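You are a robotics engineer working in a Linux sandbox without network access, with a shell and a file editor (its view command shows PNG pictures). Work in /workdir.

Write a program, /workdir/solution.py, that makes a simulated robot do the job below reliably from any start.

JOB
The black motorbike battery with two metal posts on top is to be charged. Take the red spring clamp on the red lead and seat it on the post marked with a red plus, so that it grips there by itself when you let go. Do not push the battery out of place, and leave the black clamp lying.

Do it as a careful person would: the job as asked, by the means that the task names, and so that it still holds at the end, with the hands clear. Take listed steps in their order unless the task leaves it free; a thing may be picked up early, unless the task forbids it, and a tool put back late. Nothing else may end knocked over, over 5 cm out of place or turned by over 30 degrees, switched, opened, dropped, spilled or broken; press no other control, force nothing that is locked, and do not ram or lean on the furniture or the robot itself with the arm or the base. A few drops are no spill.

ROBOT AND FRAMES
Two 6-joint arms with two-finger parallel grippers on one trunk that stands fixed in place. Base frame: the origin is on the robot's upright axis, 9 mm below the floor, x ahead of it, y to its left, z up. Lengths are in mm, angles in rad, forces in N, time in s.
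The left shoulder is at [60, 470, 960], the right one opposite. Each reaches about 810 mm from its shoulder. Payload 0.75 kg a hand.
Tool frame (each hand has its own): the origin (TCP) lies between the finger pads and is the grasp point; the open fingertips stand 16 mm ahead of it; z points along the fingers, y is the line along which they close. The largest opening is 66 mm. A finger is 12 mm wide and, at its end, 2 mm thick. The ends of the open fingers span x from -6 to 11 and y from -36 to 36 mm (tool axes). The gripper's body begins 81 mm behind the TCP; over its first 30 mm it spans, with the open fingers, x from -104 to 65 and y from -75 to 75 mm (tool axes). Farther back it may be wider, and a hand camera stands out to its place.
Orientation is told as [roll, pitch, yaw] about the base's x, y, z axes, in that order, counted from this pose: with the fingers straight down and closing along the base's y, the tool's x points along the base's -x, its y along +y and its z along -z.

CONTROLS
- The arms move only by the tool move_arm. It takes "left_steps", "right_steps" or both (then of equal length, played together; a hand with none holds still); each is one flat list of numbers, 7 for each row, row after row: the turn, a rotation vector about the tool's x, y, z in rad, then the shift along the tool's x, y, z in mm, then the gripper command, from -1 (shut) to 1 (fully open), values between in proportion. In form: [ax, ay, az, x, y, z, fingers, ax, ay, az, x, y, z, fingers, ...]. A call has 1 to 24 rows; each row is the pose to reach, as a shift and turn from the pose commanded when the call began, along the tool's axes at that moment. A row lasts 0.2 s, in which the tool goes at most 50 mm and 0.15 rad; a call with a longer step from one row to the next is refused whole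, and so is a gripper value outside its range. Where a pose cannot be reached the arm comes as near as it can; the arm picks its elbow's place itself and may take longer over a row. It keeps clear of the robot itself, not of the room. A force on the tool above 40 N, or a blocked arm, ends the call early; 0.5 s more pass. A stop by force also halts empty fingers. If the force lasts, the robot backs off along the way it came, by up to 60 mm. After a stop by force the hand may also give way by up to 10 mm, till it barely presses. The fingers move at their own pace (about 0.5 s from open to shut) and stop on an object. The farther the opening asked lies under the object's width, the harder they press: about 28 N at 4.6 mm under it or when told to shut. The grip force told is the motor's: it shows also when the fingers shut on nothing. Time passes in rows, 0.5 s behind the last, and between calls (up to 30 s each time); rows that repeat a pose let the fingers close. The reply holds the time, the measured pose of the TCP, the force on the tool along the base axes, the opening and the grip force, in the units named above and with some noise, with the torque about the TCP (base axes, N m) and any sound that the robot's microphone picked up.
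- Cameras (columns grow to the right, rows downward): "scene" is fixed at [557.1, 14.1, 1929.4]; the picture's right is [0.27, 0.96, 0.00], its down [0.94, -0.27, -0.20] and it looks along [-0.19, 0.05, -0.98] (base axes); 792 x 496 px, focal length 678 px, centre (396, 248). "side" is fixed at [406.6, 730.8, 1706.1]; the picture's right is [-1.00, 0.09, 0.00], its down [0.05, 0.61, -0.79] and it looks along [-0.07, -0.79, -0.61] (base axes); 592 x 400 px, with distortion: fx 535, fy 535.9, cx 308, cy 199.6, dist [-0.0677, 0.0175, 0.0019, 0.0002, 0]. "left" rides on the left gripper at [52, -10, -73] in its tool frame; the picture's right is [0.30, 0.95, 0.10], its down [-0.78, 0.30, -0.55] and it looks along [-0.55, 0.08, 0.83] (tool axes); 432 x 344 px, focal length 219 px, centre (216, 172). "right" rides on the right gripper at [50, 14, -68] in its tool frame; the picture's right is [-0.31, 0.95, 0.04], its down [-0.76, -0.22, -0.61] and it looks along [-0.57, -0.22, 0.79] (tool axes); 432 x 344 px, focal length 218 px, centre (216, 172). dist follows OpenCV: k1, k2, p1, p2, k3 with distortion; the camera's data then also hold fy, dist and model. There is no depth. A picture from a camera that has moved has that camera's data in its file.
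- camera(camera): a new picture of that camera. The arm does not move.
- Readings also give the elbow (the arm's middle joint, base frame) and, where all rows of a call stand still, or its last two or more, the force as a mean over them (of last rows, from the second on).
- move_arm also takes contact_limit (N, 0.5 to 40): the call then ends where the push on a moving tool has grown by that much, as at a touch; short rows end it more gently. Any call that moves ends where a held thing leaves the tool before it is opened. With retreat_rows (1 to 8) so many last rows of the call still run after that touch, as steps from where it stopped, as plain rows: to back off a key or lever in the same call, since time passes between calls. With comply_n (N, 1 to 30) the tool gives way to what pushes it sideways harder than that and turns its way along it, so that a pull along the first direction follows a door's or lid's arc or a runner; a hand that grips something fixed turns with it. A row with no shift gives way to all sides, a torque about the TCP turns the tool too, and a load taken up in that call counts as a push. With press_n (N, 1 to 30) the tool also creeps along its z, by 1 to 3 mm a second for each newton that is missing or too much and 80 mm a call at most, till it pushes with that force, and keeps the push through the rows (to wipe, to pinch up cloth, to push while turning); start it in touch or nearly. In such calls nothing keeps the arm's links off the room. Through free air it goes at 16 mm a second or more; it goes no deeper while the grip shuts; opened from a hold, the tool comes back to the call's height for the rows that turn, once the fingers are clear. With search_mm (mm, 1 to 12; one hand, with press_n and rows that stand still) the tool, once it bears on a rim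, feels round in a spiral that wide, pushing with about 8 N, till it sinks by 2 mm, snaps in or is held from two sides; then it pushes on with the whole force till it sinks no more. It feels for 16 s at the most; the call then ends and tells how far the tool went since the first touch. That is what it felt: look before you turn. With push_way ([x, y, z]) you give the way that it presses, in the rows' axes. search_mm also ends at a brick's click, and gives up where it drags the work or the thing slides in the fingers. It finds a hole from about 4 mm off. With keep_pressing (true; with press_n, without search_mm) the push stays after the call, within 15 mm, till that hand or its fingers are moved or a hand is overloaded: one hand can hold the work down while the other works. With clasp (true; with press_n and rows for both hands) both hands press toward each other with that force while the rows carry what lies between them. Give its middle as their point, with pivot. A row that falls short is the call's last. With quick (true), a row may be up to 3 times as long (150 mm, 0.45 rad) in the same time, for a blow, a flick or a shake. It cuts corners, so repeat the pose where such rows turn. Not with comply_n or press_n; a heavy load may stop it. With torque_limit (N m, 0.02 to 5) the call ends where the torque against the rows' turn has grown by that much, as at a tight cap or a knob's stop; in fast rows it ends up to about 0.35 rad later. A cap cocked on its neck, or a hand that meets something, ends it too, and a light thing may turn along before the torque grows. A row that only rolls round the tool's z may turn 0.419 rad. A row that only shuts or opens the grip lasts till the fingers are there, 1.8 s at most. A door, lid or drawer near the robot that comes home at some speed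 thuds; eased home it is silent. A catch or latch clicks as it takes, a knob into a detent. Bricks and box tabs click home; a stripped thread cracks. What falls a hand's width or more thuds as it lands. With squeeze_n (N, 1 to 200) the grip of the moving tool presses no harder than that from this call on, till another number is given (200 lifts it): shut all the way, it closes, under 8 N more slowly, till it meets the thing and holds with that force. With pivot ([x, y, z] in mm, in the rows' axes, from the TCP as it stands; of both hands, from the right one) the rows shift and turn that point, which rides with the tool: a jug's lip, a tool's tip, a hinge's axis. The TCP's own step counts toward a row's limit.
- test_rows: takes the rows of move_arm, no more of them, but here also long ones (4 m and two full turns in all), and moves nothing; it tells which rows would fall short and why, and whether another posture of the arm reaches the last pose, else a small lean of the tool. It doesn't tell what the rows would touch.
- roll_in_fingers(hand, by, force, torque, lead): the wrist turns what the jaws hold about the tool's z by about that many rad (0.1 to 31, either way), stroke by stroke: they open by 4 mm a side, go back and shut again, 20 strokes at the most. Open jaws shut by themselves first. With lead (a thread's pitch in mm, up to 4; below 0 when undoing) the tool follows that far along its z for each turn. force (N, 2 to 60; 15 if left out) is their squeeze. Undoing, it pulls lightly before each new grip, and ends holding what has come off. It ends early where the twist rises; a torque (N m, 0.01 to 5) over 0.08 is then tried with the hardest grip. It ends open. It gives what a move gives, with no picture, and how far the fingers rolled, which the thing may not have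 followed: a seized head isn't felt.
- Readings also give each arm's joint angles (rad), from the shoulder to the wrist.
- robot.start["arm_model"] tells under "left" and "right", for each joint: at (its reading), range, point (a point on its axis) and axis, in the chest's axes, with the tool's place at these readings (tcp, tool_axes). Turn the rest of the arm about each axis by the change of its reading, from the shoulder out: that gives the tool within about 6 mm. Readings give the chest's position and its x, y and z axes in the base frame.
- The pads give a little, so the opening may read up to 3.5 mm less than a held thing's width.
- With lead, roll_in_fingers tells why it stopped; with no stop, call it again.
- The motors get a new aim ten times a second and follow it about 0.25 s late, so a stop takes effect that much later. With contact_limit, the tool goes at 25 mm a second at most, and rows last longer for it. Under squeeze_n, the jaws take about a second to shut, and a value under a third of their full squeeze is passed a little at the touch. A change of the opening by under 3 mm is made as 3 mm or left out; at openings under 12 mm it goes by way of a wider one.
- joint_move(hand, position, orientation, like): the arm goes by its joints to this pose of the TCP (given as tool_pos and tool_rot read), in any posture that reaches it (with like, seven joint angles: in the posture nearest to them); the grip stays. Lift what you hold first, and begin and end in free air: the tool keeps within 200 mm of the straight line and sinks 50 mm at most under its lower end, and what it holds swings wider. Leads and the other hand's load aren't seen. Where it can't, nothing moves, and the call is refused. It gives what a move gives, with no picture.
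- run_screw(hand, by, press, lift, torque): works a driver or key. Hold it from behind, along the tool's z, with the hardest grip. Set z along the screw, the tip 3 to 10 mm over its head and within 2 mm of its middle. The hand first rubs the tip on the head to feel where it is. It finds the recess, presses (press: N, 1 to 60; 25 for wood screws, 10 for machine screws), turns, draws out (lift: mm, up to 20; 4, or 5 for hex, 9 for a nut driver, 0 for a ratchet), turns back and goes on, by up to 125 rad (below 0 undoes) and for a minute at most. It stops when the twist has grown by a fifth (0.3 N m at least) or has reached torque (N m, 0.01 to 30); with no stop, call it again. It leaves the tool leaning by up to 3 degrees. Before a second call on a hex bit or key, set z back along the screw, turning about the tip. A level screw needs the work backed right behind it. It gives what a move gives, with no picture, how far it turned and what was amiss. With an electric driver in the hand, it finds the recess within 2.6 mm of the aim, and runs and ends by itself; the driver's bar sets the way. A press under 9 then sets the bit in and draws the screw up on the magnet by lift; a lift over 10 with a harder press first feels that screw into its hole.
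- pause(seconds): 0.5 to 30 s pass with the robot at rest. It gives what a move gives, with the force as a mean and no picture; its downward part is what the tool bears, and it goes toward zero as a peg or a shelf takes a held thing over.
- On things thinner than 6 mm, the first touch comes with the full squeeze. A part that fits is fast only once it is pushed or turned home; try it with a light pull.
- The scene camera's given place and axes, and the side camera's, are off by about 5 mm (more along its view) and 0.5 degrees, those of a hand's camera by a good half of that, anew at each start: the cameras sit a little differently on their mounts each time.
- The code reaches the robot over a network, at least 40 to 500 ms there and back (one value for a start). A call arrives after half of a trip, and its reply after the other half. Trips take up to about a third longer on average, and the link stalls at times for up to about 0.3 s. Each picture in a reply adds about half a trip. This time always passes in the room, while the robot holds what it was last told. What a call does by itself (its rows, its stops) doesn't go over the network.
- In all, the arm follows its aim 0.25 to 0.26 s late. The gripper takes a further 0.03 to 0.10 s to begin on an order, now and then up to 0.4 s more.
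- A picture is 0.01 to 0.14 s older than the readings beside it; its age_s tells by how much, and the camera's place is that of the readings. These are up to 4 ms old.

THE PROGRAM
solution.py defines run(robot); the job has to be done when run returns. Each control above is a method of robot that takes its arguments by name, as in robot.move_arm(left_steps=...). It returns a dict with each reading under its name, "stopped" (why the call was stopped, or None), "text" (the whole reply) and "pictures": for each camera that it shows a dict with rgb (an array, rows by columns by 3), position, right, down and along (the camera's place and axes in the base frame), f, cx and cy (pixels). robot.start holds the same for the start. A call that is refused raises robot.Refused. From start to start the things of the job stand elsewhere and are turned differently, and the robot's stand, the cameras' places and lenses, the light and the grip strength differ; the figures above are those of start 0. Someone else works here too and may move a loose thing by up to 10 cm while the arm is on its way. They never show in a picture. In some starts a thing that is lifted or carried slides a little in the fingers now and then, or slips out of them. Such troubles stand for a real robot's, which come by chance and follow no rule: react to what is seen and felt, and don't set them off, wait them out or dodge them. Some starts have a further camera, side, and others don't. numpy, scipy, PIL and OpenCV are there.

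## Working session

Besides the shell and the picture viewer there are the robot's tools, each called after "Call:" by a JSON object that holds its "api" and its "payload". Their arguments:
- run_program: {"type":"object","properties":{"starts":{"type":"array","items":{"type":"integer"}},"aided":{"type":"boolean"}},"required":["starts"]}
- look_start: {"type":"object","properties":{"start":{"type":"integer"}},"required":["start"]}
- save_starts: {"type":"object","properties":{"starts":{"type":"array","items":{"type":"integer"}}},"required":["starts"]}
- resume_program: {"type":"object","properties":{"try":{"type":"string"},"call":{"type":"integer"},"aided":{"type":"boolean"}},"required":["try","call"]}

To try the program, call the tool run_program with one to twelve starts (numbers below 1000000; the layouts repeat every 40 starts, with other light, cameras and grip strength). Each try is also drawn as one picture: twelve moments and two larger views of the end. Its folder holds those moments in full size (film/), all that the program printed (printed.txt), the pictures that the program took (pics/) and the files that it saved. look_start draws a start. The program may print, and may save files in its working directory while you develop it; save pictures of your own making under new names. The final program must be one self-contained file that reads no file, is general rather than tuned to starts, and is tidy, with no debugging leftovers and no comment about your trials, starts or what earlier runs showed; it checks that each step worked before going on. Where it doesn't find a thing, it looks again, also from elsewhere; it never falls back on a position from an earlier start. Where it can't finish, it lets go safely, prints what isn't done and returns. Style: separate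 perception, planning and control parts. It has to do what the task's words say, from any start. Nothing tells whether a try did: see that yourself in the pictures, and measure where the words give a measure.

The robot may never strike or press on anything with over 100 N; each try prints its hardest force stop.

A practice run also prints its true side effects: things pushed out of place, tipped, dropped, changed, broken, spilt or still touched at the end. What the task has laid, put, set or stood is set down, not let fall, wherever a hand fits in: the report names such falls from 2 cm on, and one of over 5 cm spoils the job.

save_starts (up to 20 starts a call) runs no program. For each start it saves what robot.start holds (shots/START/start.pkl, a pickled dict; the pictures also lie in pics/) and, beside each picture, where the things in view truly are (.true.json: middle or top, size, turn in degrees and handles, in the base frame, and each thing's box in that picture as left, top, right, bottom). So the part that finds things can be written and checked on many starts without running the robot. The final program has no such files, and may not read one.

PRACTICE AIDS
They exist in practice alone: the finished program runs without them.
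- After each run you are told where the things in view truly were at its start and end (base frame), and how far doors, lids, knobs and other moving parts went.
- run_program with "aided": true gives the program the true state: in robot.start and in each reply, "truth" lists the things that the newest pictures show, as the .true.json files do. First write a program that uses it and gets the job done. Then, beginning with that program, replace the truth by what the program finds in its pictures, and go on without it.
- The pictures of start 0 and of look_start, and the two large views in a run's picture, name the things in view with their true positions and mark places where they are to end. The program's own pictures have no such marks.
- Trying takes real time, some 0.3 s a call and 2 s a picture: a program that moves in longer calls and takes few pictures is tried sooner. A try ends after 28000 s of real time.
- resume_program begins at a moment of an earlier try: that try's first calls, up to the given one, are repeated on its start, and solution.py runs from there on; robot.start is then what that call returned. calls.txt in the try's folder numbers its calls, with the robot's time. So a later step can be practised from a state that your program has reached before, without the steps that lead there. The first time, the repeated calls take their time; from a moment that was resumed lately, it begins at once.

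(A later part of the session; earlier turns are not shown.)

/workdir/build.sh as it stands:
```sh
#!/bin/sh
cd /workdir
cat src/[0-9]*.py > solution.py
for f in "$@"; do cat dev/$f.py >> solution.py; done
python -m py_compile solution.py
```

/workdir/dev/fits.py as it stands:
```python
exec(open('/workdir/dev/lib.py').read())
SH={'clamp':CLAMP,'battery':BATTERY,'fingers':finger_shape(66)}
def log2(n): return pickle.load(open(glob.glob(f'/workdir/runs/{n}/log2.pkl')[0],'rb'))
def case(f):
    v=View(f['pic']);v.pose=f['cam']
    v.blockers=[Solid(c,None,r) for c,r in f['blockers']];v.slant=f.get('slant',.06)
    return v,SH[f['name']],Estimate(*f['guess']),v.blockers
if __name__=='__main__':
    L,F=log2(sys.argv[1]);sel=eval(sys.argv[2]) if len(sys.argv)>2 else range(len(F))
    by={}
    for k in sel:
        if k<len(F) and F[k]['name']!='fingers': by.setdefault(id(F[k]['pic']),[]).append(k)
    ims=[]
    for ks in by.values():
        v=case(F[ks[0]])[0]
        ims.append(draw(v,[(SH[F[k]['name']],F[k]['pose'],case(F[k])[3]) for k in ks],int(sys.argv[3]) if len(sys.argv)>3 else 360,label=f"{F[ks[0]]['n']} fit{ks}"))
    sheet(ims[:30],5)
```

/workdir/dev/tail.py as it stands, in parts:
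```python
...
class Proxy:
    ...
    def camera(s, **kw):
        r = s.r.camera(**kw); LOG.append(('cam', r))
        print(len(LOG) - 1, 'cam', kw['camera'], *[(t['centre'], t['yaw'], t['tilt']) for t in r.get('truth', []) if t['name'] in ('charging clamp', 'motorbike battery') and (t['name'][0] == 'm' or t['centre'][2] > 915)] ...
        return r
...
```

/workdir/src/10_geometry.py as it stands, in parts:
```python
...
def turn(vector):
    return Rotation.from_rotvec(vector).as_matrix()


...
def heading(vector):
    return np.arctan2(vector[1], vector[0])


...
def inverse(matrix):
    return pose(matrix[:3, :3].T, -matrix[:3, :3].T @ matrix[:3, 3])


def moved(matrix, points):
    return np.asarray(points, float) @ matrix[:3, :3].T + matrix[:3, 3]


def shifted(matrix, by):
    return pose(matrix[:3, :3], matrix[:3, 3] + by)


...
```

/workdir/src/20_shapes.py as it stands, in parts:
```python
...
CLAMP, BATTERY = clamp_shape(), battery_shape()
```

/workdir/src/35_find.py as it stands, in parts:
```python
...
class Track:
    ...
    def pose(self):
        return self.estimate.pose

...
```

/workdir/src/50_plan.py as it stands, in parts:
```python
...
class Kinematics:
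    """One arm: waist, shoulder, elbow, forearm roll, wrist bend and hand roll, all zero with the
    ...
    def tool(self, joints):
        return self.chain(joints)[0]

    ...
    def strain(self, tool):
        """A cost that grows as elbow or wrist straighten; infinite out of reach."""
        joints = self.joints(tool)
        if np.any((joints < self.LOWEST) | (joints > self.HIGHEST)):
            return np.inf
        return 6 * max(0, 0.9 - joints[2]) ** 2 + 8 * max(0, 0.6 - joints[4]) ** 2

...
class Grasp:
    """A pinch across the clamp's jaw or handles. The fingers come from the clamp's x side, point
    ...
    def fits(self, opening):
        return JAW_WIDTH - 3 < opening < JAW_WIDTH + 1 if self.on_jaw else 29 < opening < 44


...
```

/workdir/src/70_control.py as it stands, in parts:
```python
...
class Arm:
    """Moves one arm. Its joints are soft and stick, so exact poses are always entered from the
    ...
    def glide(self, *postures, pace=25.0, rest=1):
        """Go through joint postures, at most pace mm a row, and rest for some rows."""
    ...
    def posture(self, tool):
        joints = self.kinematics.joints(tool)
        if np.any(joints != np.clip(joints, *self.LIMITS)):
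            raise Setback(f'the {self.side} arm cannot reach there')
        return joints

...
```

```bash
cd /workdir && grep -v '^      fit' runs/025_start22/printed.txt | cut -c1-190 | head -100
```

```text
1 l park>travel 5.5 [322.7, 473.4, 1207.6] e,w 1.36 1.662 F [9.74, -0.71, 13.2] gap 66.0  
2 r park>travel 10.6 [323.0, -474.2, 1208.1] e,w 1.35 1.66 F [8.65, 1.11, 10.6] gap 66.0  
3 cam scene
4 cam scene
5 l approach>travel 20.1 [344.4, 100.2, 1064.5] e,w 0.68 1.892 F [-18.9, 18.76, -12.51] gap 66.0  
6 cam left
7 cam scene
8 l pick_up>take_hold>set_opening 24.0 [344.3, 99.4, 1064.3] e,w 0.68 1.894 F [-18.5, 19.29, -12.23] gap 42.0  
9 l take_hold>settle 27.6 [377.0, 79.0, 978.4] e,w 0.66 1.778 F [5.1, -3.8, 7.1] gap 42.0  
10 cam left
11 l take_hold>settle 30.7 [380.5, 71.8, 928.0] e,w 0.7 1.693 F [-4.7, 5.2, 2.4] gap 42.0  
12 cam left
13 l take_hold>settle 33.8 [378.3, 71.5, 902.6] e,w 0.79 1.6 F [-5.8, 7.9, 5.0] gap 42.0  
14 cam left
15 l pick_up>take_hold>set_opening 36.2 [378.4, 71.7, 902.4] e,w 0.79 1.599 F [4.99, -3.76, 7.51] gap 21.2  
16 l pick_up>lift 37.8 [375.5, 74.8, 911.6] e,w 0.76 1.658 F [-9.0, 11.0, -7.0] gap 21.2  
17 cam left
18 l pick_up>lift 40.6 [372.3, 79.8, 1048.6] e,w 0.77 1.649 F [15.1, -13.9, 3.4] gap 21.2  
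19 cam scene
20 cam left
21 l find_post>travel 46.9 [401.2, -75.1, 1077.8] e,w 0.89 0.822 F [3.54, -0.91, 3.42] gap 21.1  
22 cam left
Setback: the clamp has shifted too far between the fingers.
23 l put_down>travel 53.6 [323.9, 156.9, 1193.0] e,w 0.66 1.944 F [4.22, -5.6, -13.09] gap 21.1  
24 cam left
25 l put_down>travel 59.0 [380.5, 96.4, 1068.0] e,w 0.63 1.789 F [-3.47, 3.64, 1.46] gap 21.1  
26 l put_down>touch_down 63.8 [371.8, 60.0, 927.7] e,w 0.94 1.407 F [15.6, -20.5, 3.9] gap 20.9  
27 l touch_down>settle 66.7 [368.7, 61.1, 936.8] e,w 0.96 1.396 F [2.8, -3.7, 6.4] gap 20.9  
28 l touch_down>press 68.6 [369.0, 60.4, 933.0] e,w 0.96 1.386 F [3.32, -3.65, 6.35] gap 20.9  
29 l touch_down>press 70.4 [369.0, 60.5, 929.8] e,w 0.97 1.377 F [3.23, -3.68, 6.69] gap 20.9  
30 l touch_down>press 72.2 [368.1, 60.8, 925.4] e,w 0.99 1.363 F [-1.47, 1.45, 4.82] gap 20.9  
31 l touch_down>press 74.0 [367.9, 60.7, 925.0] e,w 0.99 1.363 F [-3.45, 4.27, 6.14] gap 20.9  
32 l touch_down>press 75.8 [368.3, 59.7, 922.4] e,w 0.99 1.351 F [2.28, -4.11, 10.15] gap 20.9  
33 l touch_down>press 77.6 [367.6, 59.2, 918.5] e,w 1.0 1.339 F [2.32, -4.81, 10.01] gap 20.9  
34 l touch_down>press 79.4 [367.7, 58.7, 914.4] e,w 1.0 1.332 F [2.49, -4.34, 9.77] gap 20.9  
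35 l touch_down>press 81.1 [367.8, 58.3, 908.7] e,w 1.01 1.319 F [1.77, -3.39, 9.77] gap 20.9  
36 l touch_down>press 82.9 [367.5, 58.4, 905.0] e,w 1.02 1.306 F [2.2, -4.92, 9.51] gap 20.9  
37 l touch_down>press 84.7 [367.9, 58.3, 903.2] e,w 1.02 1.299 F [4.61, -8.64, 16.12] gap 20.9  
38 l touch_down>press 86.4 [368.6, 57.7, 903.1] e,w 1.03 1.292 F [5.31, -9.1, 18.82] gap 20.9  
39 l put_down>let_go>set_opening 88.2 [368.1, 55.2, 901.2] e,w 1.03 1.278 F [4.75, -9.86, 12.9] gap 41.1  
40 l put_down>let_go 91.3 [365.2, 58.9, 971.4] e,w 0.84 1.534 F [0.3, 1.5, -10.1] gap 41.8  
41 l park>travel 97.5 [348.8, 450.3, 1199.4] e,w 1.32 1.641 F [12.2, -1.8, 11.1] gap 41.8  
42 l park>travel 99.2 [324.1, 472.7, 1207.1] e,w 1.36 1.653 F [10.34, -1.05, 11.02] gap 41.8  
43 cam scene
44 cam scene
45 l approach>travel 108.0 [358.2, 69.2, 1067.2] e,w 0.69 1.733 F [-17.5, 17.1, -9.7] gap 41.8  
46 l approach>travel 109.0 [358.8, 68.5, 1067.5] e,w 0.68 1.733 F [-19.38, 19.01, -12.1] gap 41.8  
47 cam left
48 cam scene
49 l pick_up>take_hold>set_opening 112.9 [358.8, 68.5, 1067.5] e,w 0.68 1.733 F [-19.2, 19.02, -12.35] gap 41.8  
50 l take_hold>settle 116.3 [374.7, 62.9, 975.3] e,w 0.81 1.587 F [4.6, -2.1, 6.5] gap 41.8  
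51 cam left
52 l take_hold>settle 119.2 [372.7, 61.7, 931.9] e,w 0.93 1.463 F [4.0, -3.0, 6.7] gap 41.8  
53 cam left
54 l take_hold>settle 122.3 [367.6, 60.6, 905.8] e,w 1.01 1.374 F [4.3, -2.7, 6.2] gap 41.8  
55 cam left
56 l pick_up>take_hold>set_opening 124.7 [366.7, 59.8, 905.0] e,w 1.01 1.374 F [-0.29, 1.0, 4.45] gap 21.1  
57 l pick_up>lift 126.3 [364.0, 62.7, 911.5] e,w 0.98 1.424 F [-8.8, 8.0, -6.2] gap 21.1  
58 cam left
59 l pick_up>lift 129.0 [362.0, 65.3, 1046.4] e,w 0.96 1.436 F [3.1, -3.0, -7.4] gap 21.1  
60 cam scene
61 cam left
62 l find_post>travel 135.2 [393.9, -51.6, 1081.8] e,w 0.95 0.846 F [-6.92, 22.91, -9.0] gap 21.1  
63 cam left
64 l line_up>settle 139.3 [420.1, -78.0, 1055.2] e,w 0.73 0.909 F [1.6, -3.7, 6.2] gap 21.1  
65 cam left
66 l line_up>settle 143.5 [447.4, -95.9, 1047.4] e,w 0.62 0.836 F [1.2, -2.4, 5.1] gap 21.1  
67 cam left
68 l line_up>settle 148.0 [454.7, -97.1, 1054.4] e,w 0.79 0.653 F [2.7, -4.2, 6.7] gap 21.1  
69 cam left
70 l line_up>settle 152.4 [454.2, -97.9, 1061.5] e,w 0.9 0.59 F [2.0, -3.3, 4.7] gap 21.1  
71 cam left
72 l push_on>settle 156.2 [454.0, -99.2, 1039.9] e,w 0.94 0.581 F [-0.4, 1.6, 4.3] gap 21.1  
73 l push_on>settle 159.8 [456.8, -97.6, 1041.8] e,w 0.93 0.578 F [1.7, -3.2, 4.8] gap 21.1  
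74 l push_on>settle 163.3 [455.6, -97.2, 1040.3] e,w 0.94 0.579 F [-0.5, 2.5, 3.5] gap 21.1  
75 l push_on>press 166.3 [456.4, -97.7, 1036.8] e,w 0.94 0.578 F [-2.65, 11.15, 11.25] gap 21.1  
76 l push_on>press 169.1 [456.8, -97.5, 1035.3] e,w 0.94 0.578 F [-2.12, 8.07, 20.25] gap 20.9  snap
77 l push_on>press 173.1 [457.0, -98.1, 1034.8] e,w 0.94 0.576 F [-2.4, 8.1, 2.8] gap 20.9  
78 l release>let_go>set_opening 175.1 [455.1, -99.5, 1034.8] e,w 0.94 0.576 F [0.35, -0.45, 3.58] gap 65.6  
79 l release>let_go 177.9 [398.2, -68.3, 1056.7] e,w 1.2 0.648 F [9.9, -20.1, -1.5] gap 65.6  
80 cam left
81 l park>travel 185.4 [492.4, 330.3, 1183.5] e,w 1.28 1.154 F [14.0, -9.2, 8.0] gap 65.6  
82 l park>travel 190.6 [323.3, 473.0, 1206.9] e,w 1.37 1.644 F [10.66, -1.1, 10.85] gap 65.6  
The red clamp grips the plus post.
cpu 21.720488423
                                                                                                                                                                                              
```

View /workdir/runs/025_start22/film.png

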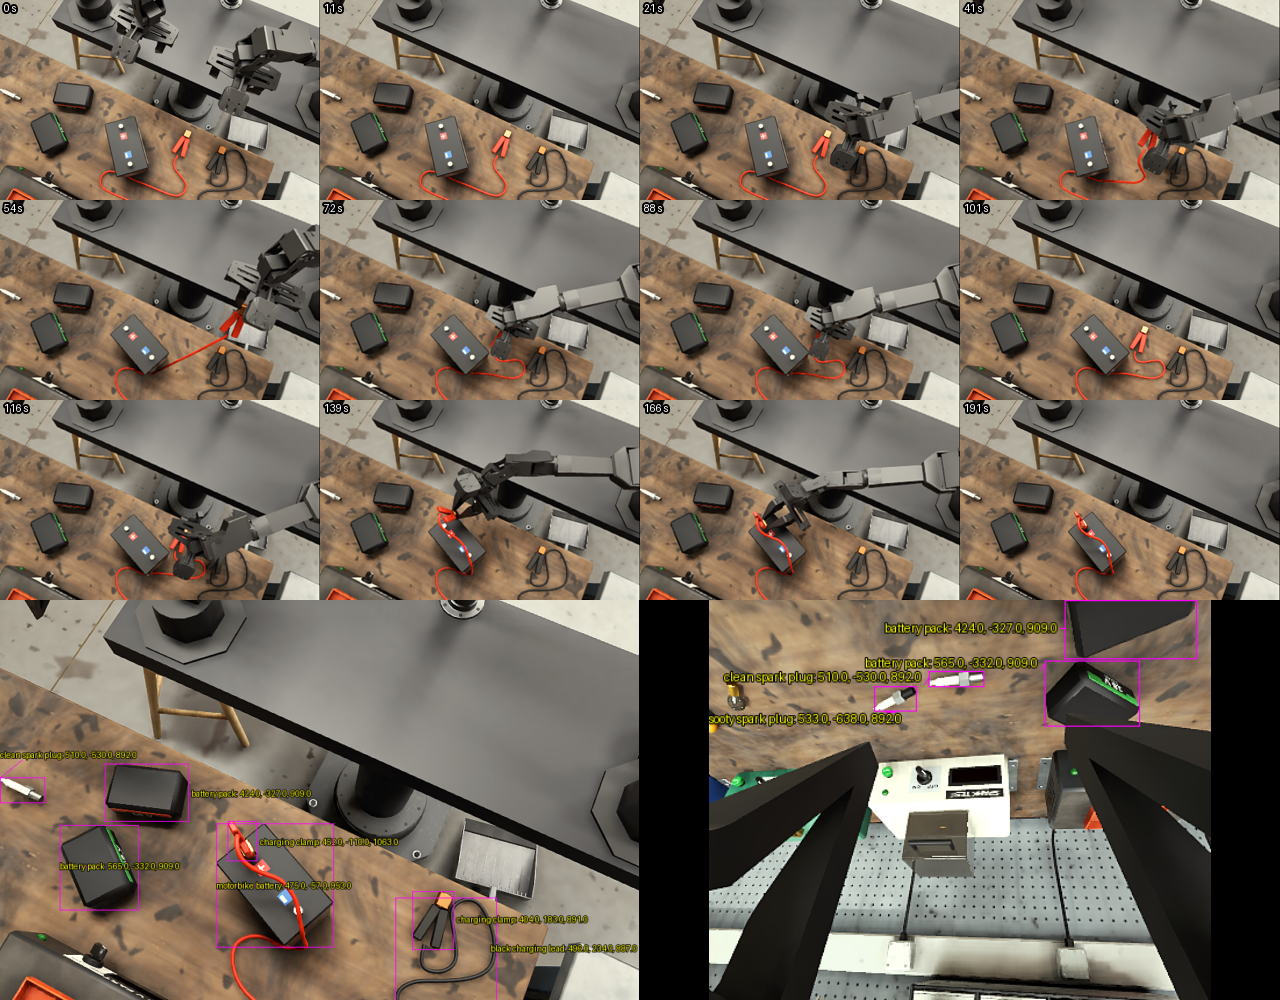

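```bash
cd /workdir && ls shots | tr '\n' ' '; echo; python - <<'EOF'
import json,glob,os
for s in sorted(int(x) for x in os.listdir('shots') if x.isdigit()):
    if s>=40: continue
    for f in glob.glob(f'shots/{s}/pics/*.true.json'):
        t=json.load(open(f)); t=t if isinstance(t,list) else t.get('things',t)
        b=[x for x in t if x['name']=='motorbike battery']
        if b: print(s,b[0]['centre'],b[0]['yaw'],b[0]['tilt']); break
EOF
grep -v '^      fit' runs/025_start93/printed.txt | grep -n 'Setback\|travel\|lift' | cut -c1-120; grep Setback runs/025_start138/printed.txt; ls runs/025_start22 runs/025_start22/film; cat dev/full.py
```

```text
0 1 10 11 12 13 14 15 16 17 18 19 2 3 4 5 6 7 8 9 
0 [497.0, -129.0, 959.0] 55.0 3
1 [476.0, -595.0, 939.0] -77.0 0
2 [487.0, 5.0, 954.0] -174.0 0
3 [475.0, -102.0, 938.0] 159.0 0
4 [454.0, -42.0, 954.0] -164.0 0
5 [480.0, 56.0, 948.0] -18.0 2
6 [450.0, 26.0, 945.0] 115.0 0
7 [376.0, -63.0, 957.0] -2.0 0
8 [425.0, 15.0, 946.0] 96.0 0
9 [518.0, 60.0, 950.0] 34.0 3
10 [498.0, -66.0, 956.0] -87.0 0
11 [457.0, -133.0, 939.0] -125.0 0
12 [450.0, -139.0, 947.0] 118.0 0
13 [442.0, -81.0, 948.0] 158.0 2
14 [407.0, -71.0, 950.0] 163.0 0
15 [483.0, 25.0, 941.0] -17.0 2
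16 [470.0, 38.0, 953.0] 87.0 0
17 [396.0, -13.0, 939.0] -9.0 0
18 [521.0, -50.0, 958.0] -66.0 0
19 [592.0, -558.0, 953.0] -68.0 4
1:1 l park>travel 5.9 [320.3, 473.3, 1207.2] e,w 1.36 1.663 F [8.35, -0.91, 10.53] gap 65.9  
2:2 r park>travel 10.9 [324.1, -472.7, 1206.6] e,w 1.36 1.66 F [8.16, 0.93, 10.96] gap 65.9  
5:5 l approach>travel 20.3 [324.9, 70.9, 1053.2] e,w 0.7 1.801 F [-12.5, 18.3, -10.5] gap 65.9  
6:6 l approach>travel 21.7 [311.5, 54.6, 1040.3] e,w 0.68 1.806 F [-12.78, 19.04, -9.57] gap 65.9  
19:19 l pick_up>lift 41.6 [327.2, 43.3, 909.2] e,w 0.87 1.539 F [-5.9, 7.9, -6.6] gap 20.9  
21:21 l pick_up>lift 44.2 [323.8, 45.8, 1045.1] e,w 0.87 1.539 F [6.2, -9.2, -1.4] gap 20.9  
24:24 l find_post>travel 49.4 [332.2, -54.5, 1092.4] e,w 0.88 1.087 F [-2.91, 17.29, -6.55] gap 20.9  
40:Setback: the clamp has shifted too far between the fingers.
41:40 l put_down>travel 85.8 [390.2, 129.8, 1152.8] e,w 0.89 1.674 F [1.2, -2.7, -7.8] gap 20.9  
42:41 l put_down>travel 88.8 [291.1, 114.3, 1176.4] e,w 0.65 1.925 F [0.59, -2.04, -7.81] gap 21.2  
44:43 l put_down>travel 93.9 [386.4, 90.6, 1053.4] e,w 0.64 1.758 F [-6.82, 7.38, -2.1] gap 21.2  
55:54 l park>travel 122.5 [334.4, 462.4, 1200.9] e,w 1.35 1.644 F [9.7, -0.1, 9.1] gap 42.1  
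56:55 l park>travel 123.8 [323.1, 474.2, 1207.2] e,w 1.36 1.651 F [9.06, -1.02, 7.8] gap 42.1  
59:58 l approach>travel 132.1 [313.5, 75.6, 1055.5] e,w 0.7 1.857 F [-13.9, 17.9, -10.0] gap 42.1  
60:59 l approach>travel 133.5 [299.4, 57.7, 1043.2] e,w 0.66 1.871 F [-13.46, 19.09, -10.04] gap 42.1  
76:75 l pick_up>lift 162.2 [297.8, 75.2, 910.5] e,w 0.95 1.655 F [-7.8, 15.8, -4.3] gap 21.2  
78:77 l pick_up>lift 164.9 [293.7, 77.3, 1043.2] e,w 0.94 1.656 F [6.2, -10.0, -1.7] gap 21.2  
81:80 l find_post>travel 169.8 [321.9, -58.8, 1098.5] e,w 0.88 1.096 F [-4.81, 18.02, -5.76] gap 21.2  
101:100 l park>travel 216.7 [450.9, 348.8, 1147.8] e,w 1.46 1.288 F [1.4, -1.0, -7.8] gap 65.9  
102:101 l park>travel 221.8 [322.4, 472.9, 1202.1] e,w 1.38 1.651 F [2.37, -1.1, -7.35] gap 65.9  
Setback: the other hand did not get hold of the jaw.
Setback: the clamp has shifted too far between the fingers.
runs/025_start22:
calls.txt
film
film.png
log2.pkl
pics
printed.txt
solution.py

runs/025_start22/film:
00_0s.png
01_11s.png
02_21s.png
03_41s.png
04_54s.png
05_72s.png
06_88s.png
07_101s.png
08_116s.png
09_139s.png
10_166s.png
11_191s.png
exec(open('/workdir/dev/fits.py').read().split("if __name__")[0])
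# full.py size cols box run:n,n run:n
size,cols,bx=int(sys.argv[1]),int(sys.argv[2]),eval(sys.argv[3])
ims=[]
for a in sys.argv[4:]:
  run,ns=a.split(':');L,F=log2(run)
  for n in map(int,ns.split(',')):
    ks=[k for k,f in enumerate(F) if f['n']==n and f['name']!='fingers']
    ks=list({F[k]['name']:k for k in sorted(ks,key=lambda k:sum(F[k]['support']))}.values())
    if ks: v=case(F[ks[0]])[0]
    else: v=View(list(L[n][1]['pictures'].values())[0])
    items=[(SH[F[k]['name']],F[k]['pose'],case(F[k])[3]) for k in ks]
    if not items: items=[(CLAMP,v.pose@pose(place=(0,0,-500)),())]
    ims.append(draw(v,items,size,label=f"{run} {n} fit{ks}",box_=bx or (*(v.size/2),v.size.max()/2)))
sheet(ims,cols)
```

View /workdir/runs/025_start93/film.png

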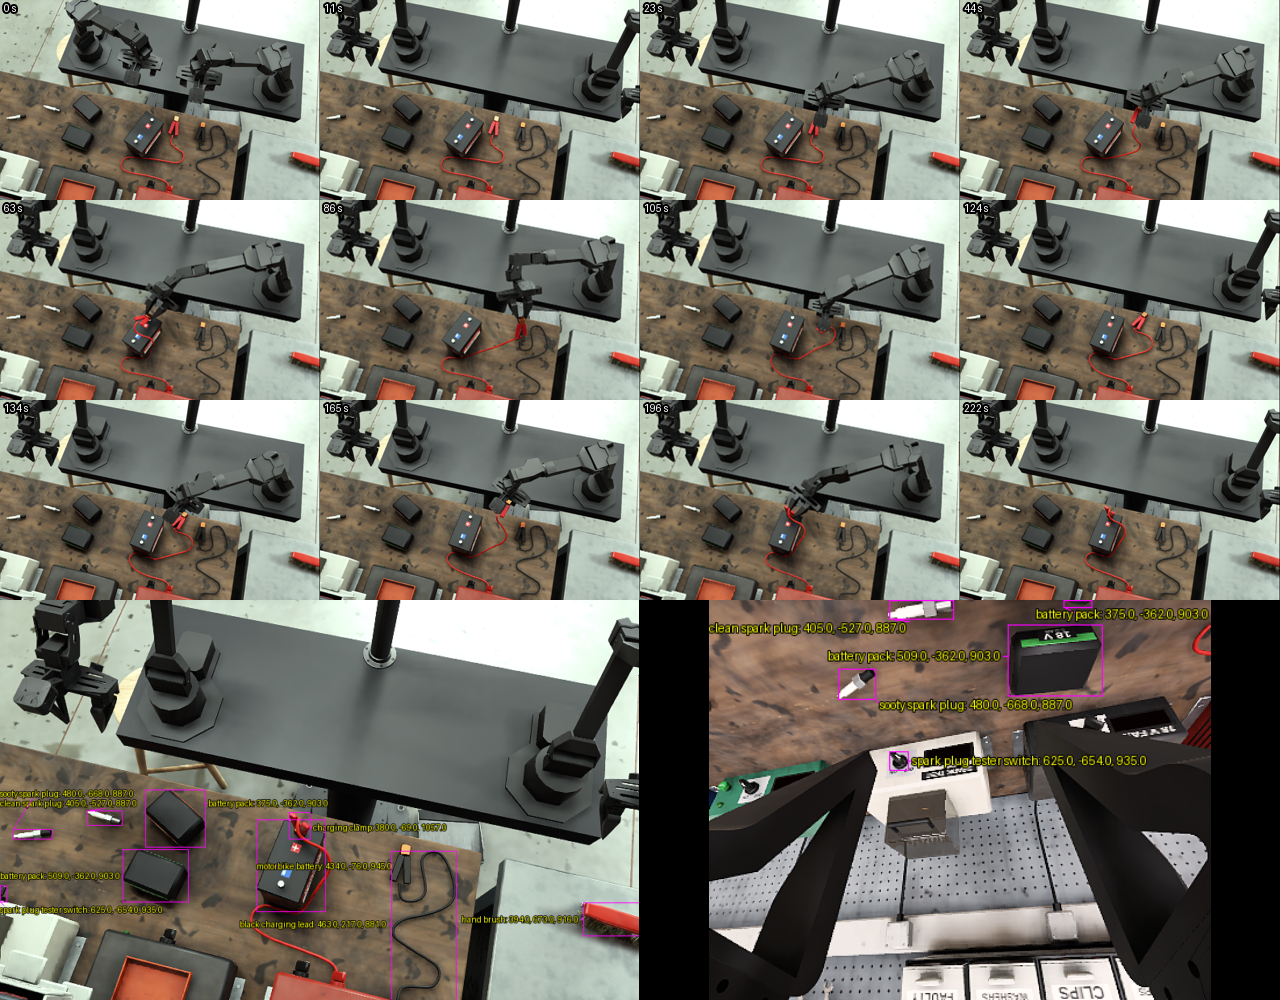

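```bash
cd /workdir && ls dev; sed -n 1,60p dev/fits.py; grep -n 'fit' runs/025_start22/printed.txt | sed -n 1,60p | cut -c1-140
```

```text
an1.py
an2.py
b1.py
b2.py
base.py
cal_b.py
cal_b2.py
cal_b3.py
cal_b4.py
cal_c.py
cal_c2.py
cal_c3.py
cal_f.py
cal_f2.py
e1.py
e2.py
e3.py
e4.py
e5.py
e6.py
e7.py
ed.py
err.py
ev.py
ev2.py
ev3.py
fits.py
full.py
gold.pkl
gold.py
gold2.pkl
gold2.py
hand_m.py
kin.py
lib.py
model.py
mont.py
parts.py
qual.py
refit.py
seat.py
sum.py
sum.sh
t_cover.py
t_dq.py
t_facet.py
t_find.py
t_find2.py
t_find3.py
t_flip.py
t_held.py
t_mount.py
t_plan.py
t_plan2.py
t_plan3.py
t_prior.py
t_push.py
t_seed.py
tail.py
top.py
exec(open('/workdir/dev/lib.py').read())
SH={'clamp':CLAMP,'battery':BATTERY,'fingers':finger_shape(66)}
def log2(n): return pickle.load(open(glob.glob(f'/workdir/runs/{n}/log2.pkl')[0],'rb'))
def case(f):
    v=View(f['pic']);v.pose=f['cam']
    v.blockers=[Solid(c,None,r) for c,r in f['blockers']];v.slant=f.get('slant',.06)
    return v,SH[f['name']],Estimate(*f['guess']),v.blockers
if __name__=='__main__':
    L,F=log2(sys.argv[1]);sel=eval(sys.argv[2]) if len(sys.argv)>2 else range(len(F))
    by={}
    for k in sel:
        if k<len(F) and F[k]['name']!='fingers': by.setdefault(id(F[k]['pic']),[]).append(k)
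    ims=[]
    for ks in by.values():
        v=case(F[ks[0]])[0]
        ims.append(draw(v,[(SH[F[k]['name']],F[k]['pose'],case(F[k])[3]) for k in ks],int(sys.argv[3]) if len(sys.argv)>3 else 360,label=f"{F[ks[0]]['n']} fit{ks}"))
    sheet(ims[:30],5)
1:      fit0 fingers [ 269.7  110.2 1156.1] d [-0.1  0.6  2.8] [-0.6 -0.2  0.3] Q 0.81
2:      fit1 fingers [ 254.8 -131.3 1159.6] d [2.1 2.6 0. ] [ 0.5  0.2 -0.2] Q 0.97
6:      fit2 battery [ 432.3    2.5 1004.1] d [-17.8   2.6   4.1] [ 2.7  2.  -0.4] Q 0.1
7:      fit3 battery [ 494.   -83.4 1009.8] d [-0.4  1.6  9.8] [ 0.2 -1.8 -3.5] Q 0.9
8:      fit4 battery [ 537.   -48.4 1023. ] d [-1.8  3.1 23. ] [-0.5 -0.   5.1] Q 0.27
10:      fit5 clamp [521.  -72.7 894.5] d [ -5.2  -9.9 -27. ] [ 0.6 -1.5  1.1] Q 0.24
11:      fit6 clamp [356.6  61.  905.4] d [ 7.6  2.  -1.5] [2.7 0.7 0.6] Q 0.82
12:      fit7 clamp [ 761.2 -366.5  910.7] d [13.4 -4.2  6.7] [-3.1 -0.7 -0.2] Q 0.38
13:      fit8 clamp [ 801.9 -356.9  901.8] d [ 4.1 -0.4  1.1] [ 1.9  0.5 -0.1] Q 0.15
16:      fit9 fingers [ 343.9  100.4 1061.5] d [-0.1  0.6  3. ] [-0.6 -0.2  0.3] Q 0.84
17:      fit10 clamp [361.2  75.7 894.7] d [-10.4 -14.7   5.1] [-1.6 -1.5  2.4] Q 0.9
18:      fit11 clamp [361.3  75.6 894.1] d [-11.2   0.3   2.8] [-1.6 -1.4  1.7] Q 0.9
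19:      fit12 clamp [479.1  61.3 870.5] d [-36.3  -2.7 -18.1] [-2.4 -2.4  0.1] Q 0.33
20:      fit13 clamp [388.5 116.5 891.7] d [-13.8  -1.4   0.5] [ 4.3 -1.3  1.3] Q 0.21
22:      fit14 battery [ 494.2  -82.6 1014.6] d [-0.7 -0.5  4.8] [0.4 0.3 0.1] Q 0.91
23:      fit15 battery [ 494.   -83.4 1009.8] d [-0.  0.  0.] [ 0.2 -1.8 -0. ] Q 0.93
24:      fit16 battery [ 535.8  -46.8 1023.3] d [-2.5  4.4 13.5] [-0.6 -0.   4.3] Q 0.23
28:      fit17 clamp [362.7  73.4 895.3] d [1.4 2.1 1.3] [-0.1  0.   0.3] Q 0.9
31:      fit18 clamp [363.9  72.  895.7] d [0.5 1.4 1.3] [-0.1  0.2  0.1] Q 0.92
34:      fit19 clamp [364.3  71.1 895.5] d [-0.1  0.9  0.4] [-0.1  0.1  0. ] Q 0.92
38:      fit20 clamp [361.4  74.8 906.1] d [ 1.2  0.2 -0. ] [-0.1  0.4  1.1] Q 0.89
41:      fit21 battery [ 494.2  -82.7 1014.4] d [-0.7 -0.4  4.6] [0.4 0.2 0.1] Q 0.9
42:      fit22 battery [ 494.   -83.4 1009.8] d [ 0.  0. -0.] [ 0.2 -1.8  0. ] Q 0.93
43:      fit23 battery [ 536.1  -46.6 1025.9] d [-2.2  4.5 16.1] [-0.6 -0.2  4. ] Q 0.27
45:      fit24 clamp [ 359.7   78.2 1040.1] d [-0.5  0.1  0.1] [-0.2 -0.4  0.9] Q 0.79
48:      fit25 clamp [ 401.7  -75.8 1063.2] d [ 2.8  0.1 -0.6] [ -0.8 -17.5  -0.2] Q 0.59
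49:      fit26 clamp [ 401.7  -75.8 1063.2] d [ 2.8  0.1 -0.6] [ -0.8 -17.5  -0.2] Q 0.59
50:      fit27 clamp [ 402.3  -76.  1065.1] d [2.7 0.  1.4] [  1.3 -26.2   0.4] Q 0.85
51:      fit28 clamp [ 396.8  -73.1 1078.5] d [ 0.4  0.2 -2.6] [-0.4 14.8 -0.5] Q 0.44
52:      fit29 clamp [ 396.9  -73.2 1078.5] d [ 3.3  0.2 -2.4] [ 0.1  0.4 -0.5] Q 0.45
53:      fit30 clamp [ 396.5  -73.  1078.4] d [ 5.8  0.2 -2.1] [  0.2 -13.8  -0.5] Q 0.46
54:      fit31 clamp [ 398.2  -74.1 1063.2] d [-6.8  0.2  0.9] [-0.3  2.5 -0.1] Q 0.23
55:      fit32 clamp [ 401.7  -75.8 1065.1] d [-3.9  0.1  3.4] [ 1.5 30.8  0.2] Q 0.87
56:      fit33 clamp [ 401.9  -75.9 1065.1] d [-2.4  0.1  2.3] [ 1.4 16.6  0.2] Q 0.86
57:      fit34 clamp [ 402.   -75.9 1065.1] d [-0.7  0.1  1.5] [1.4 2.3 0.3] Q 0.85
58:      fit35 clamp [ 402.   -75.9 1065.1] d [1.1 0.1 1.2] [  1.4 -12.    0.3] Q 0.85
59:      fit36 clamp [ 402.   -75.9 1065.1] d [3.  0.1 1.3] [  1.3 -26.3   0.4] Q 0.85
60:      fit37 clamp [ 405.3  -77.9 1061. ] d [ 0.7  0.3 -2. ] [-0.4  1.2  0.2] Q 0.22
61:      fit38 clamp [ 409.6  -79.8 1063.5] d [-1.6  0.2 -0.4] [-0.7 13.5  0.3] Q 0.29
62:      fit39 clamp [ 409.6  -79.8 1063.6] d [ 0.7  0.2 -0.8] [-0.8 -0.   0.2] Q 0.29
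66:      fit40 clamp [ 315.8  157.9 1185.6] d [1.4 0.2 0.9] [-0.9  5.1 -0.2] Q 0.29
67:      fit41 clamp [ 315.8  157.9 1185.6] d [1.4 0.2 0.9] [-0.9  5.1 -0.2] Q 0.29
68:      fit42 clamp [ 314.2  159.  1172.6] d [-11.7  -0.4  -0.9] [ 1.3 13.3 -0.2] Q 0.3
69:      fit43 clamp [ 323.6  157.5 1196.1] d [-1.   0.1 -2. ] [-0.2  2.4 -0.1] Q 0.13
70:      fit44 clamp [ 323.4  157.6 1196. ] d [ 1.3  0.  -2.3] [-0.1 -9.9 -0. ] Q 0.14
71:      fit45 clamp [ 319.3  157.5 1201.8] d [ 0.1 -0.  -8.2] [ 0.3 12.2 -0.2] Q 0.26
72:      fit46 clamp [ 319.2  157.5 1201.9] d [ 4.  -0.1 -8.3] [ 0.4 -2.  -0.3] Q 0.26
73:      fit47 clamp [ 318.   157.5 1192.6] d [ 1.7  0.3 -0.2] [-0.5  4.5  0.1] Q 0.59
74:      fit48 clamp [ 315.7  157.9 1194.2] d [ 3.3 -0.1 -2.8] [ 0.2 -8.  -0. ] Q 0.68
75:      fit49 clamp [ 314.4  157.9 1194.4] d [ 5.3 -0.  -3.3] [  0.1 -10.2  -0. ] Q 0.61
76:      fit50 clamp [ 314.1  157.8 1189.5] d [ 3.1  0.2 -1.3] [-0.1  9.1 -0.3] Q 0.22
77:      fit51 clamp [ 316.5  157.9 1185. ] d [0.7 0.2 1.6] [-0.8  5.4 -0.3] Q 0.32
78:      fit52 clamp [ 316.5  158.2 1182.4] d [-0.3  0.   0.8] [ 0.6  6.6 -0.1] Q 0.2
79:      fit53 clamp [ 316.4  158.7 1174.1] d [-5.7 -0.2 -3.7] [-0.   3.4 -0.4] Q 0.21
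80:      fit54 clamp [ 320.7  158.6 1174.8] d [-5.2 -0.3 -1.6] [ 0.1 15.3 -0. ] Q 0.29
100:      fit55 battery [ 491.9  -68.8 1010.8] d [ -8.2 -12.4   1. ] [-2.5 -0.3 -0.8] Q 0.12
101:      fit56 battery [ 472.1  -51.5 1009.8] d [1.  1.2 0.1] [-0.4 -1.3 -2.5] Q 0.9
102:      fit57 battery [508.  -26.8 996.2] d [ -2.4  -4.2 -13.5] [-0.3 -0.  -0.9] Q 0.28
104:      fit58 clamp [478.6 -24.  894.7] d [ -5.1   3.8 -27.7] [-0.1 -1.1 -1.3] Q 0.25
105:      fit59 clamp [348.1  46.3 904. ] d [ 6.1  0.2 -1.5] [0.1 0.5 0.3] Q 0.78
```

```bash
cd /workdir && export OMP_NUM_THREADS=1 OPENBLAS_NUM_THREADS=1 && cat dev/lib.py | head -20; cat > dev/t_slack.py <<'EOF'
exec(open('/workdir/dev/fits.py').read().split("if __name__")[0])
L,F=log2('025_start22');st=L[0][1]
print({k:st[k] for k in('chest position',)},st['arm_model']['left']['point'],st['arm_model']['left']['tcp'])
K=Kinematics(st,'left');print(K.shoulder,K.upper,K.fore,K.palm)
for name,b in (('22',pose(turn(Z*np.radians(-138)),(499,-80,1009))),('13',pose(turn(Z*np.radians(158)),(442,-81,1003)))):
  foot=moved(b,BATTERY[1].corners);foot=foot[foot[:,2]<b[2,3]-120];pin=foot[foot[:,0].argmax()]
  print(name,pin)
  for tilt in (.35,-.1):
    held=inverse(Grasp(True,tilt).pose)
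    for el in (50,60,70,80):
      out=[]
      for roll in np.arange(-6,6)*np.pi/6:
        way=turn(Z*heading(K.shoulder-pin))@turn(-Y*np.radians(el))
        w=pose(way@turn(-Y*np.pi/2)@turn(Z*roll),pin+way[:,0]*(330+84))
        out.append(K.strain(w@inverse(held)))
      print(tilt,el,np.round(out,1))
EOF
python dev/t_slack.py
```

```text
import glob,pickle,sys,json,time
for _f in sorted(glob.glob('/workdir/src/[0-9]*.py')): exec(compile(open(_f).read(),_f,'exec'))
from PIL import Image
np.set_printoptions(precision=2,suppress=True,linewidth=200)
def TP(r,h): return pose(Rotation.from_euler('xyz', r[h + '_tool_rot']).as_matrix() @ FINGERS_DOWN, r[h + '_tool_pos'])
def shot(s): return pickle.load(open(f'/workdir/shots/{s}/start.pkl','rb'))
def log(n): return pickle.load(open(glob.glob(f'/workdir/runs/{n}*/log.pkl' if '_' not in n else f'/workdir/runs/{n}/log.pkl')[0],'rb'))
def pics(n,cam):
    out={};last={}
    for i,(t,r) in enumerate(log(n)):
        last={**last,**r}
        if cam in r.get('pictures',{}): out[i]=(r['pictures'][cam],last)
    return out
def draw(view,items,size=400,pad=12,label='',box_=None):
    ols=[]
    for sh,w,*b in items:
        view.blockers=list(b[0]) if b else [];ols.append(Outline(view,sh,w))
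    P=np.vstack([o.pixels for o in ols])
    if len(P)==0: P=np.array([[0,0],view.size])
    c=(P.min(0)+P.max(0))/2;r=(P.max(0)-P.min(0)).max()/2+pad
{'chest position': [0.1, -0.1, 960.0]} [[60.0, 470.0, -48.1], [60.0, 470.0, 0.0], [60.0, 470.0, 0.0], [135.4, 340.0, 266.4], [225.5, 184.7, 354.5], [270.6, 107.1, 398.6], [269.9, 108.3, 293.9]] [269.4, 109.4, 198.9]
[ 60.1 469.9 960. ] 305.8661798891797 299.99714998646226 199.7168495645771
22 [580.83 -62.23 888.  ]
0.35 50 [inf 0.  0.  1.5 inf inf inf inf inf 1.5 0.  0. ]
0.35 60 [inf  0.  0. inf inf inf inf inf inf inf  0.  0.]
0.35 70 [inf 0.  2.7 inf inf inf inf inf inf inf 2.7 0. ]
0.35 80 [inf 0.5 inf inf inf inf inf inf inf inf inf 0.5]
-0.1 50 [inf 0.  0.  0.4 inf inf inf inf inf 0.4 0.  0. ]
-0.1 60 [inf  0.  0. inf inf inf inf inf inf inf  0.  0.]
-0.1 70 [inf  0. inf inf inf inf inf inf inf inf inf  0.]
-0.1 80 [inf 1.5 inf inf inf inf inf inf inf inf inf 1.5]
13 [524.97 -69.71 882.  ]
0.35 50 [inf  0.  0. inf inf inf inf inf inf inf  0.  0.]
0.35 60 [inf  0.  0. inf inf inf inf inf inf inf  0.  0.]
0.35 70 [inf 0.  0.3 inf inf inf inf inf inf inf 0.3 0. ]
0.35 80 [inf  0. inf inf inf inf inf inf inf inf inf  0.]
-0.1 50 [inf  0.  0.  0. inf inf inf inf inf  0.  0.  0.]
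-0.1 60 [inf  0.  0. inf inf inf inf inf inf inf  0.  0.]
-0.1 70 [inf 0.  0.5 inf inf inf inf inf inf inf 0.5 0. ]
-0.1 80 [inf 0.1 inf inf inf inf inf inf inf inf inf 0.1]
```

```bash
cd /workdir && cat > dev/e8.py <<'EOF'


np.set_printoptions(precision=2, suppress=True, linewidth=200)
EL=70
def run(robot):
    k=Kinematics.__new__(Kinematics);k.shoulder=np.array([60.,470,960]);k.upper,k.fore,k.palm=305.87,300.,199.72
    a=Arm.__new__(Arm);a.robot,a.side,a.kinematics,a.readings=robot,'left',k,robot.start
    a.fingers=-1;a.offset=np.zeros(6);a.heard=''
    a.command=shifted(a.tool,22*Z)
    def see(tag):
        r=robot.camera(camera='scene');t=r['truth']
        b=[x for x in t if x['name']=='motorbike battery'][0]
        print(tag,a.tool[:3,3],a.force,a.opening,b['centre'],b['yaw'],b['tilt'],[(x['centre'],x['tilt']) for x in t if x['name']=='charging clamp' and x['centre'][2]>930])
        return b
    b=see('start');b=pose(turn(Z*np.radians(b['yaw'])),np.add(b['centre'],(0,0,54)))
    foot=moved(b,BATTERY[1].corners);foot=foot[foot[:,2]<b[2,3]-120];pin=foot[foot[:,0].argmax()]
    held=inverse(Grasp(True,.35).pose)
    way=turn(Z*heading(k.shoulder-pin))@turn(-Y*np.radians(EL))
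    for d in (220,250,280,300,320,340,360,390,300):
        w=pose(way@turn(-Y*np.pi/2)@turn(Z*2.75),pin+way[:,0]*(d+84))
        a.glide(a.posture(w@inverse(held)),pace=20 if d==220 else 8)
        see(d)
    robot.camera(camera='left')
    print(' '*4000)
EOF
./build.sh e8
```

```text
(no output)
```

Call:
{"api": "resume_program", "payload": {"try": "025_start22", "call": 18, "aided": true}}

```text
start 22: the program ran to its end; ended at 70 s after 21 calls; force stops 0; side effects: none; picture: runs/026_start22/film.png
truly, at the start (base frame, mm): charging clamp middle [404.0, 63.0, 891.0], turned -90.0 degrees; motorbike battery middle [499.0, -80.0, 954.0], turned -138.0 degrees; charging clamp middle [404.0, 183.0, 891.0], turned -90.0 degrees; battery pack middle [424.0, -327.0, 909.0], turned -71.0 degrees; black charging lead middle [496.0, 234.0, 887.0]; red charging lead middle [586.0, 15.0, 887.0]; battery pack middle [565.0, -332.0, 909.0], turned -126.0 degrees
truly, at the end (base frame, mm): charging clamp middle [494.0, 19.0, 1199.0], turned 62.0 degrees; motorbike battery middle [498.0, -83.0, 954.0], turned -140.0 degrees; red charging lead middle [592.0, -27.0, 954.0]; charger mode dial middle [679.0, 24.0, 968.0], turned to 0.0 degrees (shut 0.0, open 90.0); battery pack middle [424.0, -327.0, 909.0], turned -71.0 degrees; battery charger switch middle [679.0, 97.0, 940.0], turned to 0.0 degrees (shut 0.0, open 90.0); clean spark plug middle [510.0, -530.0, 892.0], turned 0.0 degrees; charging clamp middle [404.0, 183.0, 891.0], turned -90.0 degrees; black charging lead middle [496.0, 234.0, 887.0]; sooty spark plug middle [533.0, -638.0, 892.0], turned 20.0 degrees; battery pack middle [565.0, -332.0, 909.0], turned -126.0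 degrees; tool pack charger switch middle [678.0, -253.0, 940.0], turned to 0.0 degrees (shut 0.0, open 90.0)
truly, parts that move: charger mode dial turns from 0 (shut) to 90 (open) degrees: 0 at the start, 0 to 0 on the way, 0 at the end; battery charger switch turns from 0 (shut) to 90 (open) degrees: 0 at the start, 0 to 0 on the way, 0 at the end; electrics bench first drawer slides from 0 (shut) to 440 (open) mm: 0 at the start, 0 to 0 on the way, 0 at the end; electrics bench second drawer slides from 0 (shut) to 440 (open) mm: 0 at the start, 0 to 0 on the way, 0 at the end; tool pack charger switch turns from 0 (shut) to 90 (open) degrees: 0 at the start, 0 to 0 on the way, 0 at the end; electrics bench third drawer slides from 0 (shut) to 440 (open) mm: 0 at the start, 0 to 0 on the way, 0 at the end
```

Call:
{"api": "resume_program", "payload": {"try": "025_start93", "call": 21, "aided": true}}

```text
start 93: the program ran to its end; ended at 72 s after 21 calls; force stops 0; side effects: none; picture: runs/027_start93/film.png
truly, at the start (base frame, mm): charging clamp middle [357.0, 34.0, 885.0], turned -91.0 degrees; motorbike battery middle [442.0, -81.0, 948.0], turned 158.0 degrees; charging clamp middle [358.0, 154.0, 885.0], turned -91.0 degrees; black charging lead middle [463.0, 217.0, 881.0]; battery pack middle [375.0, -362.0, 903.0], turned -118.0 degrees; red charging lead middle [540.0, -14.0, 881.0]; charger mode dial middle [632.0, -7.0, 962.0], turned to 0.0 degrees (shut 0.0, open 90.0); battery charger switch middle [633.0, 66.0, 935.0], turned to 0.0 degrees (shut 0.0, open 90.0); battery pack middle [509.0, -362.0, 903.0], turned -98.0 degrees
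truly, at the end (base frame, mm): charging clamp middle [433.0, 4.0, 1208.0], turned 59.0 degrees; motorbike battery middle [443.0, -94.0, 945.0], turned 150.0 degrees; red charging lead middle [542.0, -53.0, 959.0]; battery pack middle [375.0, -362.0, 903.0], turned -118.0 degrees; clean spark plug middle [405.0, -527.0, 887.0], turned -5.0 degrees; charger mode dial middle [632.0, -7.0, 962.0], turned to 0.0 degrees (shut 0.0, open 90.0); battery charger switch middle [633.0, 66.0, 935.0], turned to 0.0 degrees (shut 0.0, open 90.0); charging clamp middle [358.0, 154.0, 885.0], turned -91.0 degrees; battery pack middle [509.0, -362.0, 903.0], turned -98.0 degrees; black charging lead middle [463.0, 217.0, 881.0]; sooty spark plug middle [480.0, -668.0, 887.0], turned 19.0 degrees; spark plug tester switch middle [625.0, -654.0, 935.0], turned to 0.0 degrees (shut 0.0, open 90.0)
truly, parts that move: charger mode dial turns from 0 (shut) to 90 (open) degrees: 0 at the start, 0 to 0 on the way, 0 at the end; battery charger switch turns from 0 (shut) to 90 (open) degrees: 0 at the start, 0 to 0 on the way, 0 at the end; spark plug tester switch turns from 0 (shut) to 90 (open) degrees: 0 at the start, 0 to 0 on the way, 0 at the end; electrics bench first drawer slides from 0 (shut) to 440 (open) mm: 0 at the start, 0 to 0 on the way, 0 at the end; electrics bench second drawer slides from 0 (shut) to 440 (open) mm: 0 at the start, 0 to 0 on the way, 0 at the end; tool pack charger switch turns from 0 (shut) to 90 (open) degrees: 0 at the start, 0 to 0 on the way, 0 at the end; electrics bench third drawer slides from 0 (shut) to 440 (open) mm: 0 at the start, 0 to 0 on the way, 0 at the end
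```

```bash
cd /workdir && for d in runs/026* runs/027*; do echo $d; cut -c1-200 $d/printed.txt | grep -v '^ *$'; done
```

```text
runs/026_start22
start [ 372.1   79.8 1048.8] [ 15.  -13.4   2.6] 21.2 [500.0, -80.0, 954.0] -138.0 2 [([399.0, 70.0, 1046.0], 84)]
220 [ 503.3   13.5 1162.1] [ 2.6 -2.8  3.3] 21.1 [500.0, -80.0, 954.0] -138.0 2 [([517.0, -1.0, 1130.0], 153)]
250 [ 500.7   14.5 1163. ] [ 13.  -17.3  -5.9] 21.1 [500.0, -80.0, 954.0] -138.0 2 [([513.0, 1.0, 1131.0], 155)]
280 [ 492.8   21.  1192.8] [ 13.1 -18.4  -5.2] 21.1 [500.0, -80.0, 954.0] -138.0 2 [([505.0, 7.0, 1161.0], 155)]
300 [ 487.6   27.1 1210.9] [ 13.7 -17.7  -3.9] 21.1 [500.0, -80.0, 954.0] -138.0 2 [([499.0, 13.0, 1179.0], 155)]
320 [ 483.1   30.3 1229.1] [ 12.1 -15.8  -5.1] 21.1 [500.0, -80.0, 954.0] -138.0 2 [([495.0, 16.0, 1198.0], 155)]
340 [ 478.8   35.5 1248. ] [ 12.4 -19.3  -2.5] 21.1 [499.0, -80.0, 954.0] -138.0 2 [([490.0, 20.0, 1217.0], 155)]
360 [ 476.9   37.9 1257.3] [ 15.7 -21.4  -6.1] 21.1 [499.0, -80.0, 954.0] -138.0 2 [([487.0, 23.0, 1225.0], 156)]
390 [ 476.    34.7 1258.8] [ 17.1 -21.7 -16.5] 21.1 [499.0, -80.0, 954.0] -138.0 2 [([485.0, 21.0, 1226.0], 159)]
300 [ 481.6   33.5 1230.8] [-10.1  12.3   1.7] 21.1 [498.0, -83.0, 954.0] -140.0 2 [([494.0, 19.0, 1199.0], 154)]
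runs/027_start93
start [ 324.1   45.9 1045. ] [ 7.3 -9.7 -0.3] 20.9 [442.0, -81.0, 948.0] 158.0 2 [([352.0, 37.0, 1037.0], 86)]
220 [ 452.5   17.2 1159.8] [ 3.8 -4.8  5.8] 20.9 [442.0, -81.0, 948.0] 158.0 2 [([454.0, -18.0, 1140.0], 142)]
250 [ 449.5   16.9 1158.9] [  9.8 -15.4  -7.5] 20.9 [442.0, -81.0, 948.0] 158.0 2 [([450.0, -17.0, 1138.0], 144)]
280 [ 443.    24.4 1187.1] [  9.5 -14.9  -5.7] 20.9 [442.0, -81.0, 948.0] 158.0 2 [([443.0, -9.0, 1166.0], 145)]
300 [ 437.2   29.6 1206.3] [  8.9 -15.2  -5.2] 20.9 [442.0, -81.0, 948.0] 158.0 2 [([438.0, -4.0, 1186.0], 144)]
320 [ 434.3   34.6 1223.1] [  9.7 -15.6  -5.5] 20.9 [442.0, -81.0, 948.0] 158.0 2 [([435.0, 1.0, 1203.0], 145)]
340 [ 433.6   36.5 1230. ] [ 11.9 -18.8  -9.4] 20.9 [442.0, -82.0, 948.0] 157.0 2 [([434.0, 3.0, 1209.0], 146)]
360 [ 431.1   39.9 1243.9] [  9.9 -17.2 -12. ] 20.9 [442.0, -93.0, 948.0] 153.0 3 [([431.0, 7.0, 1224.0], 147)]
390 [ 416.4   53.8 1287.3] [ 0.6 -1.8 -9.4] 20.9 [443.0, -94.0, 945.0] 150.0 0 [([417.0, 21.0, 1268.0], 145)]
300 [ 431.8   37.4 1226.9] [-3.4  4.7  3.5] 20.9 [443.0, -94.0, 945.0] 150.0 0 [([433.0, 3.0, 1208.0], 143)]
```

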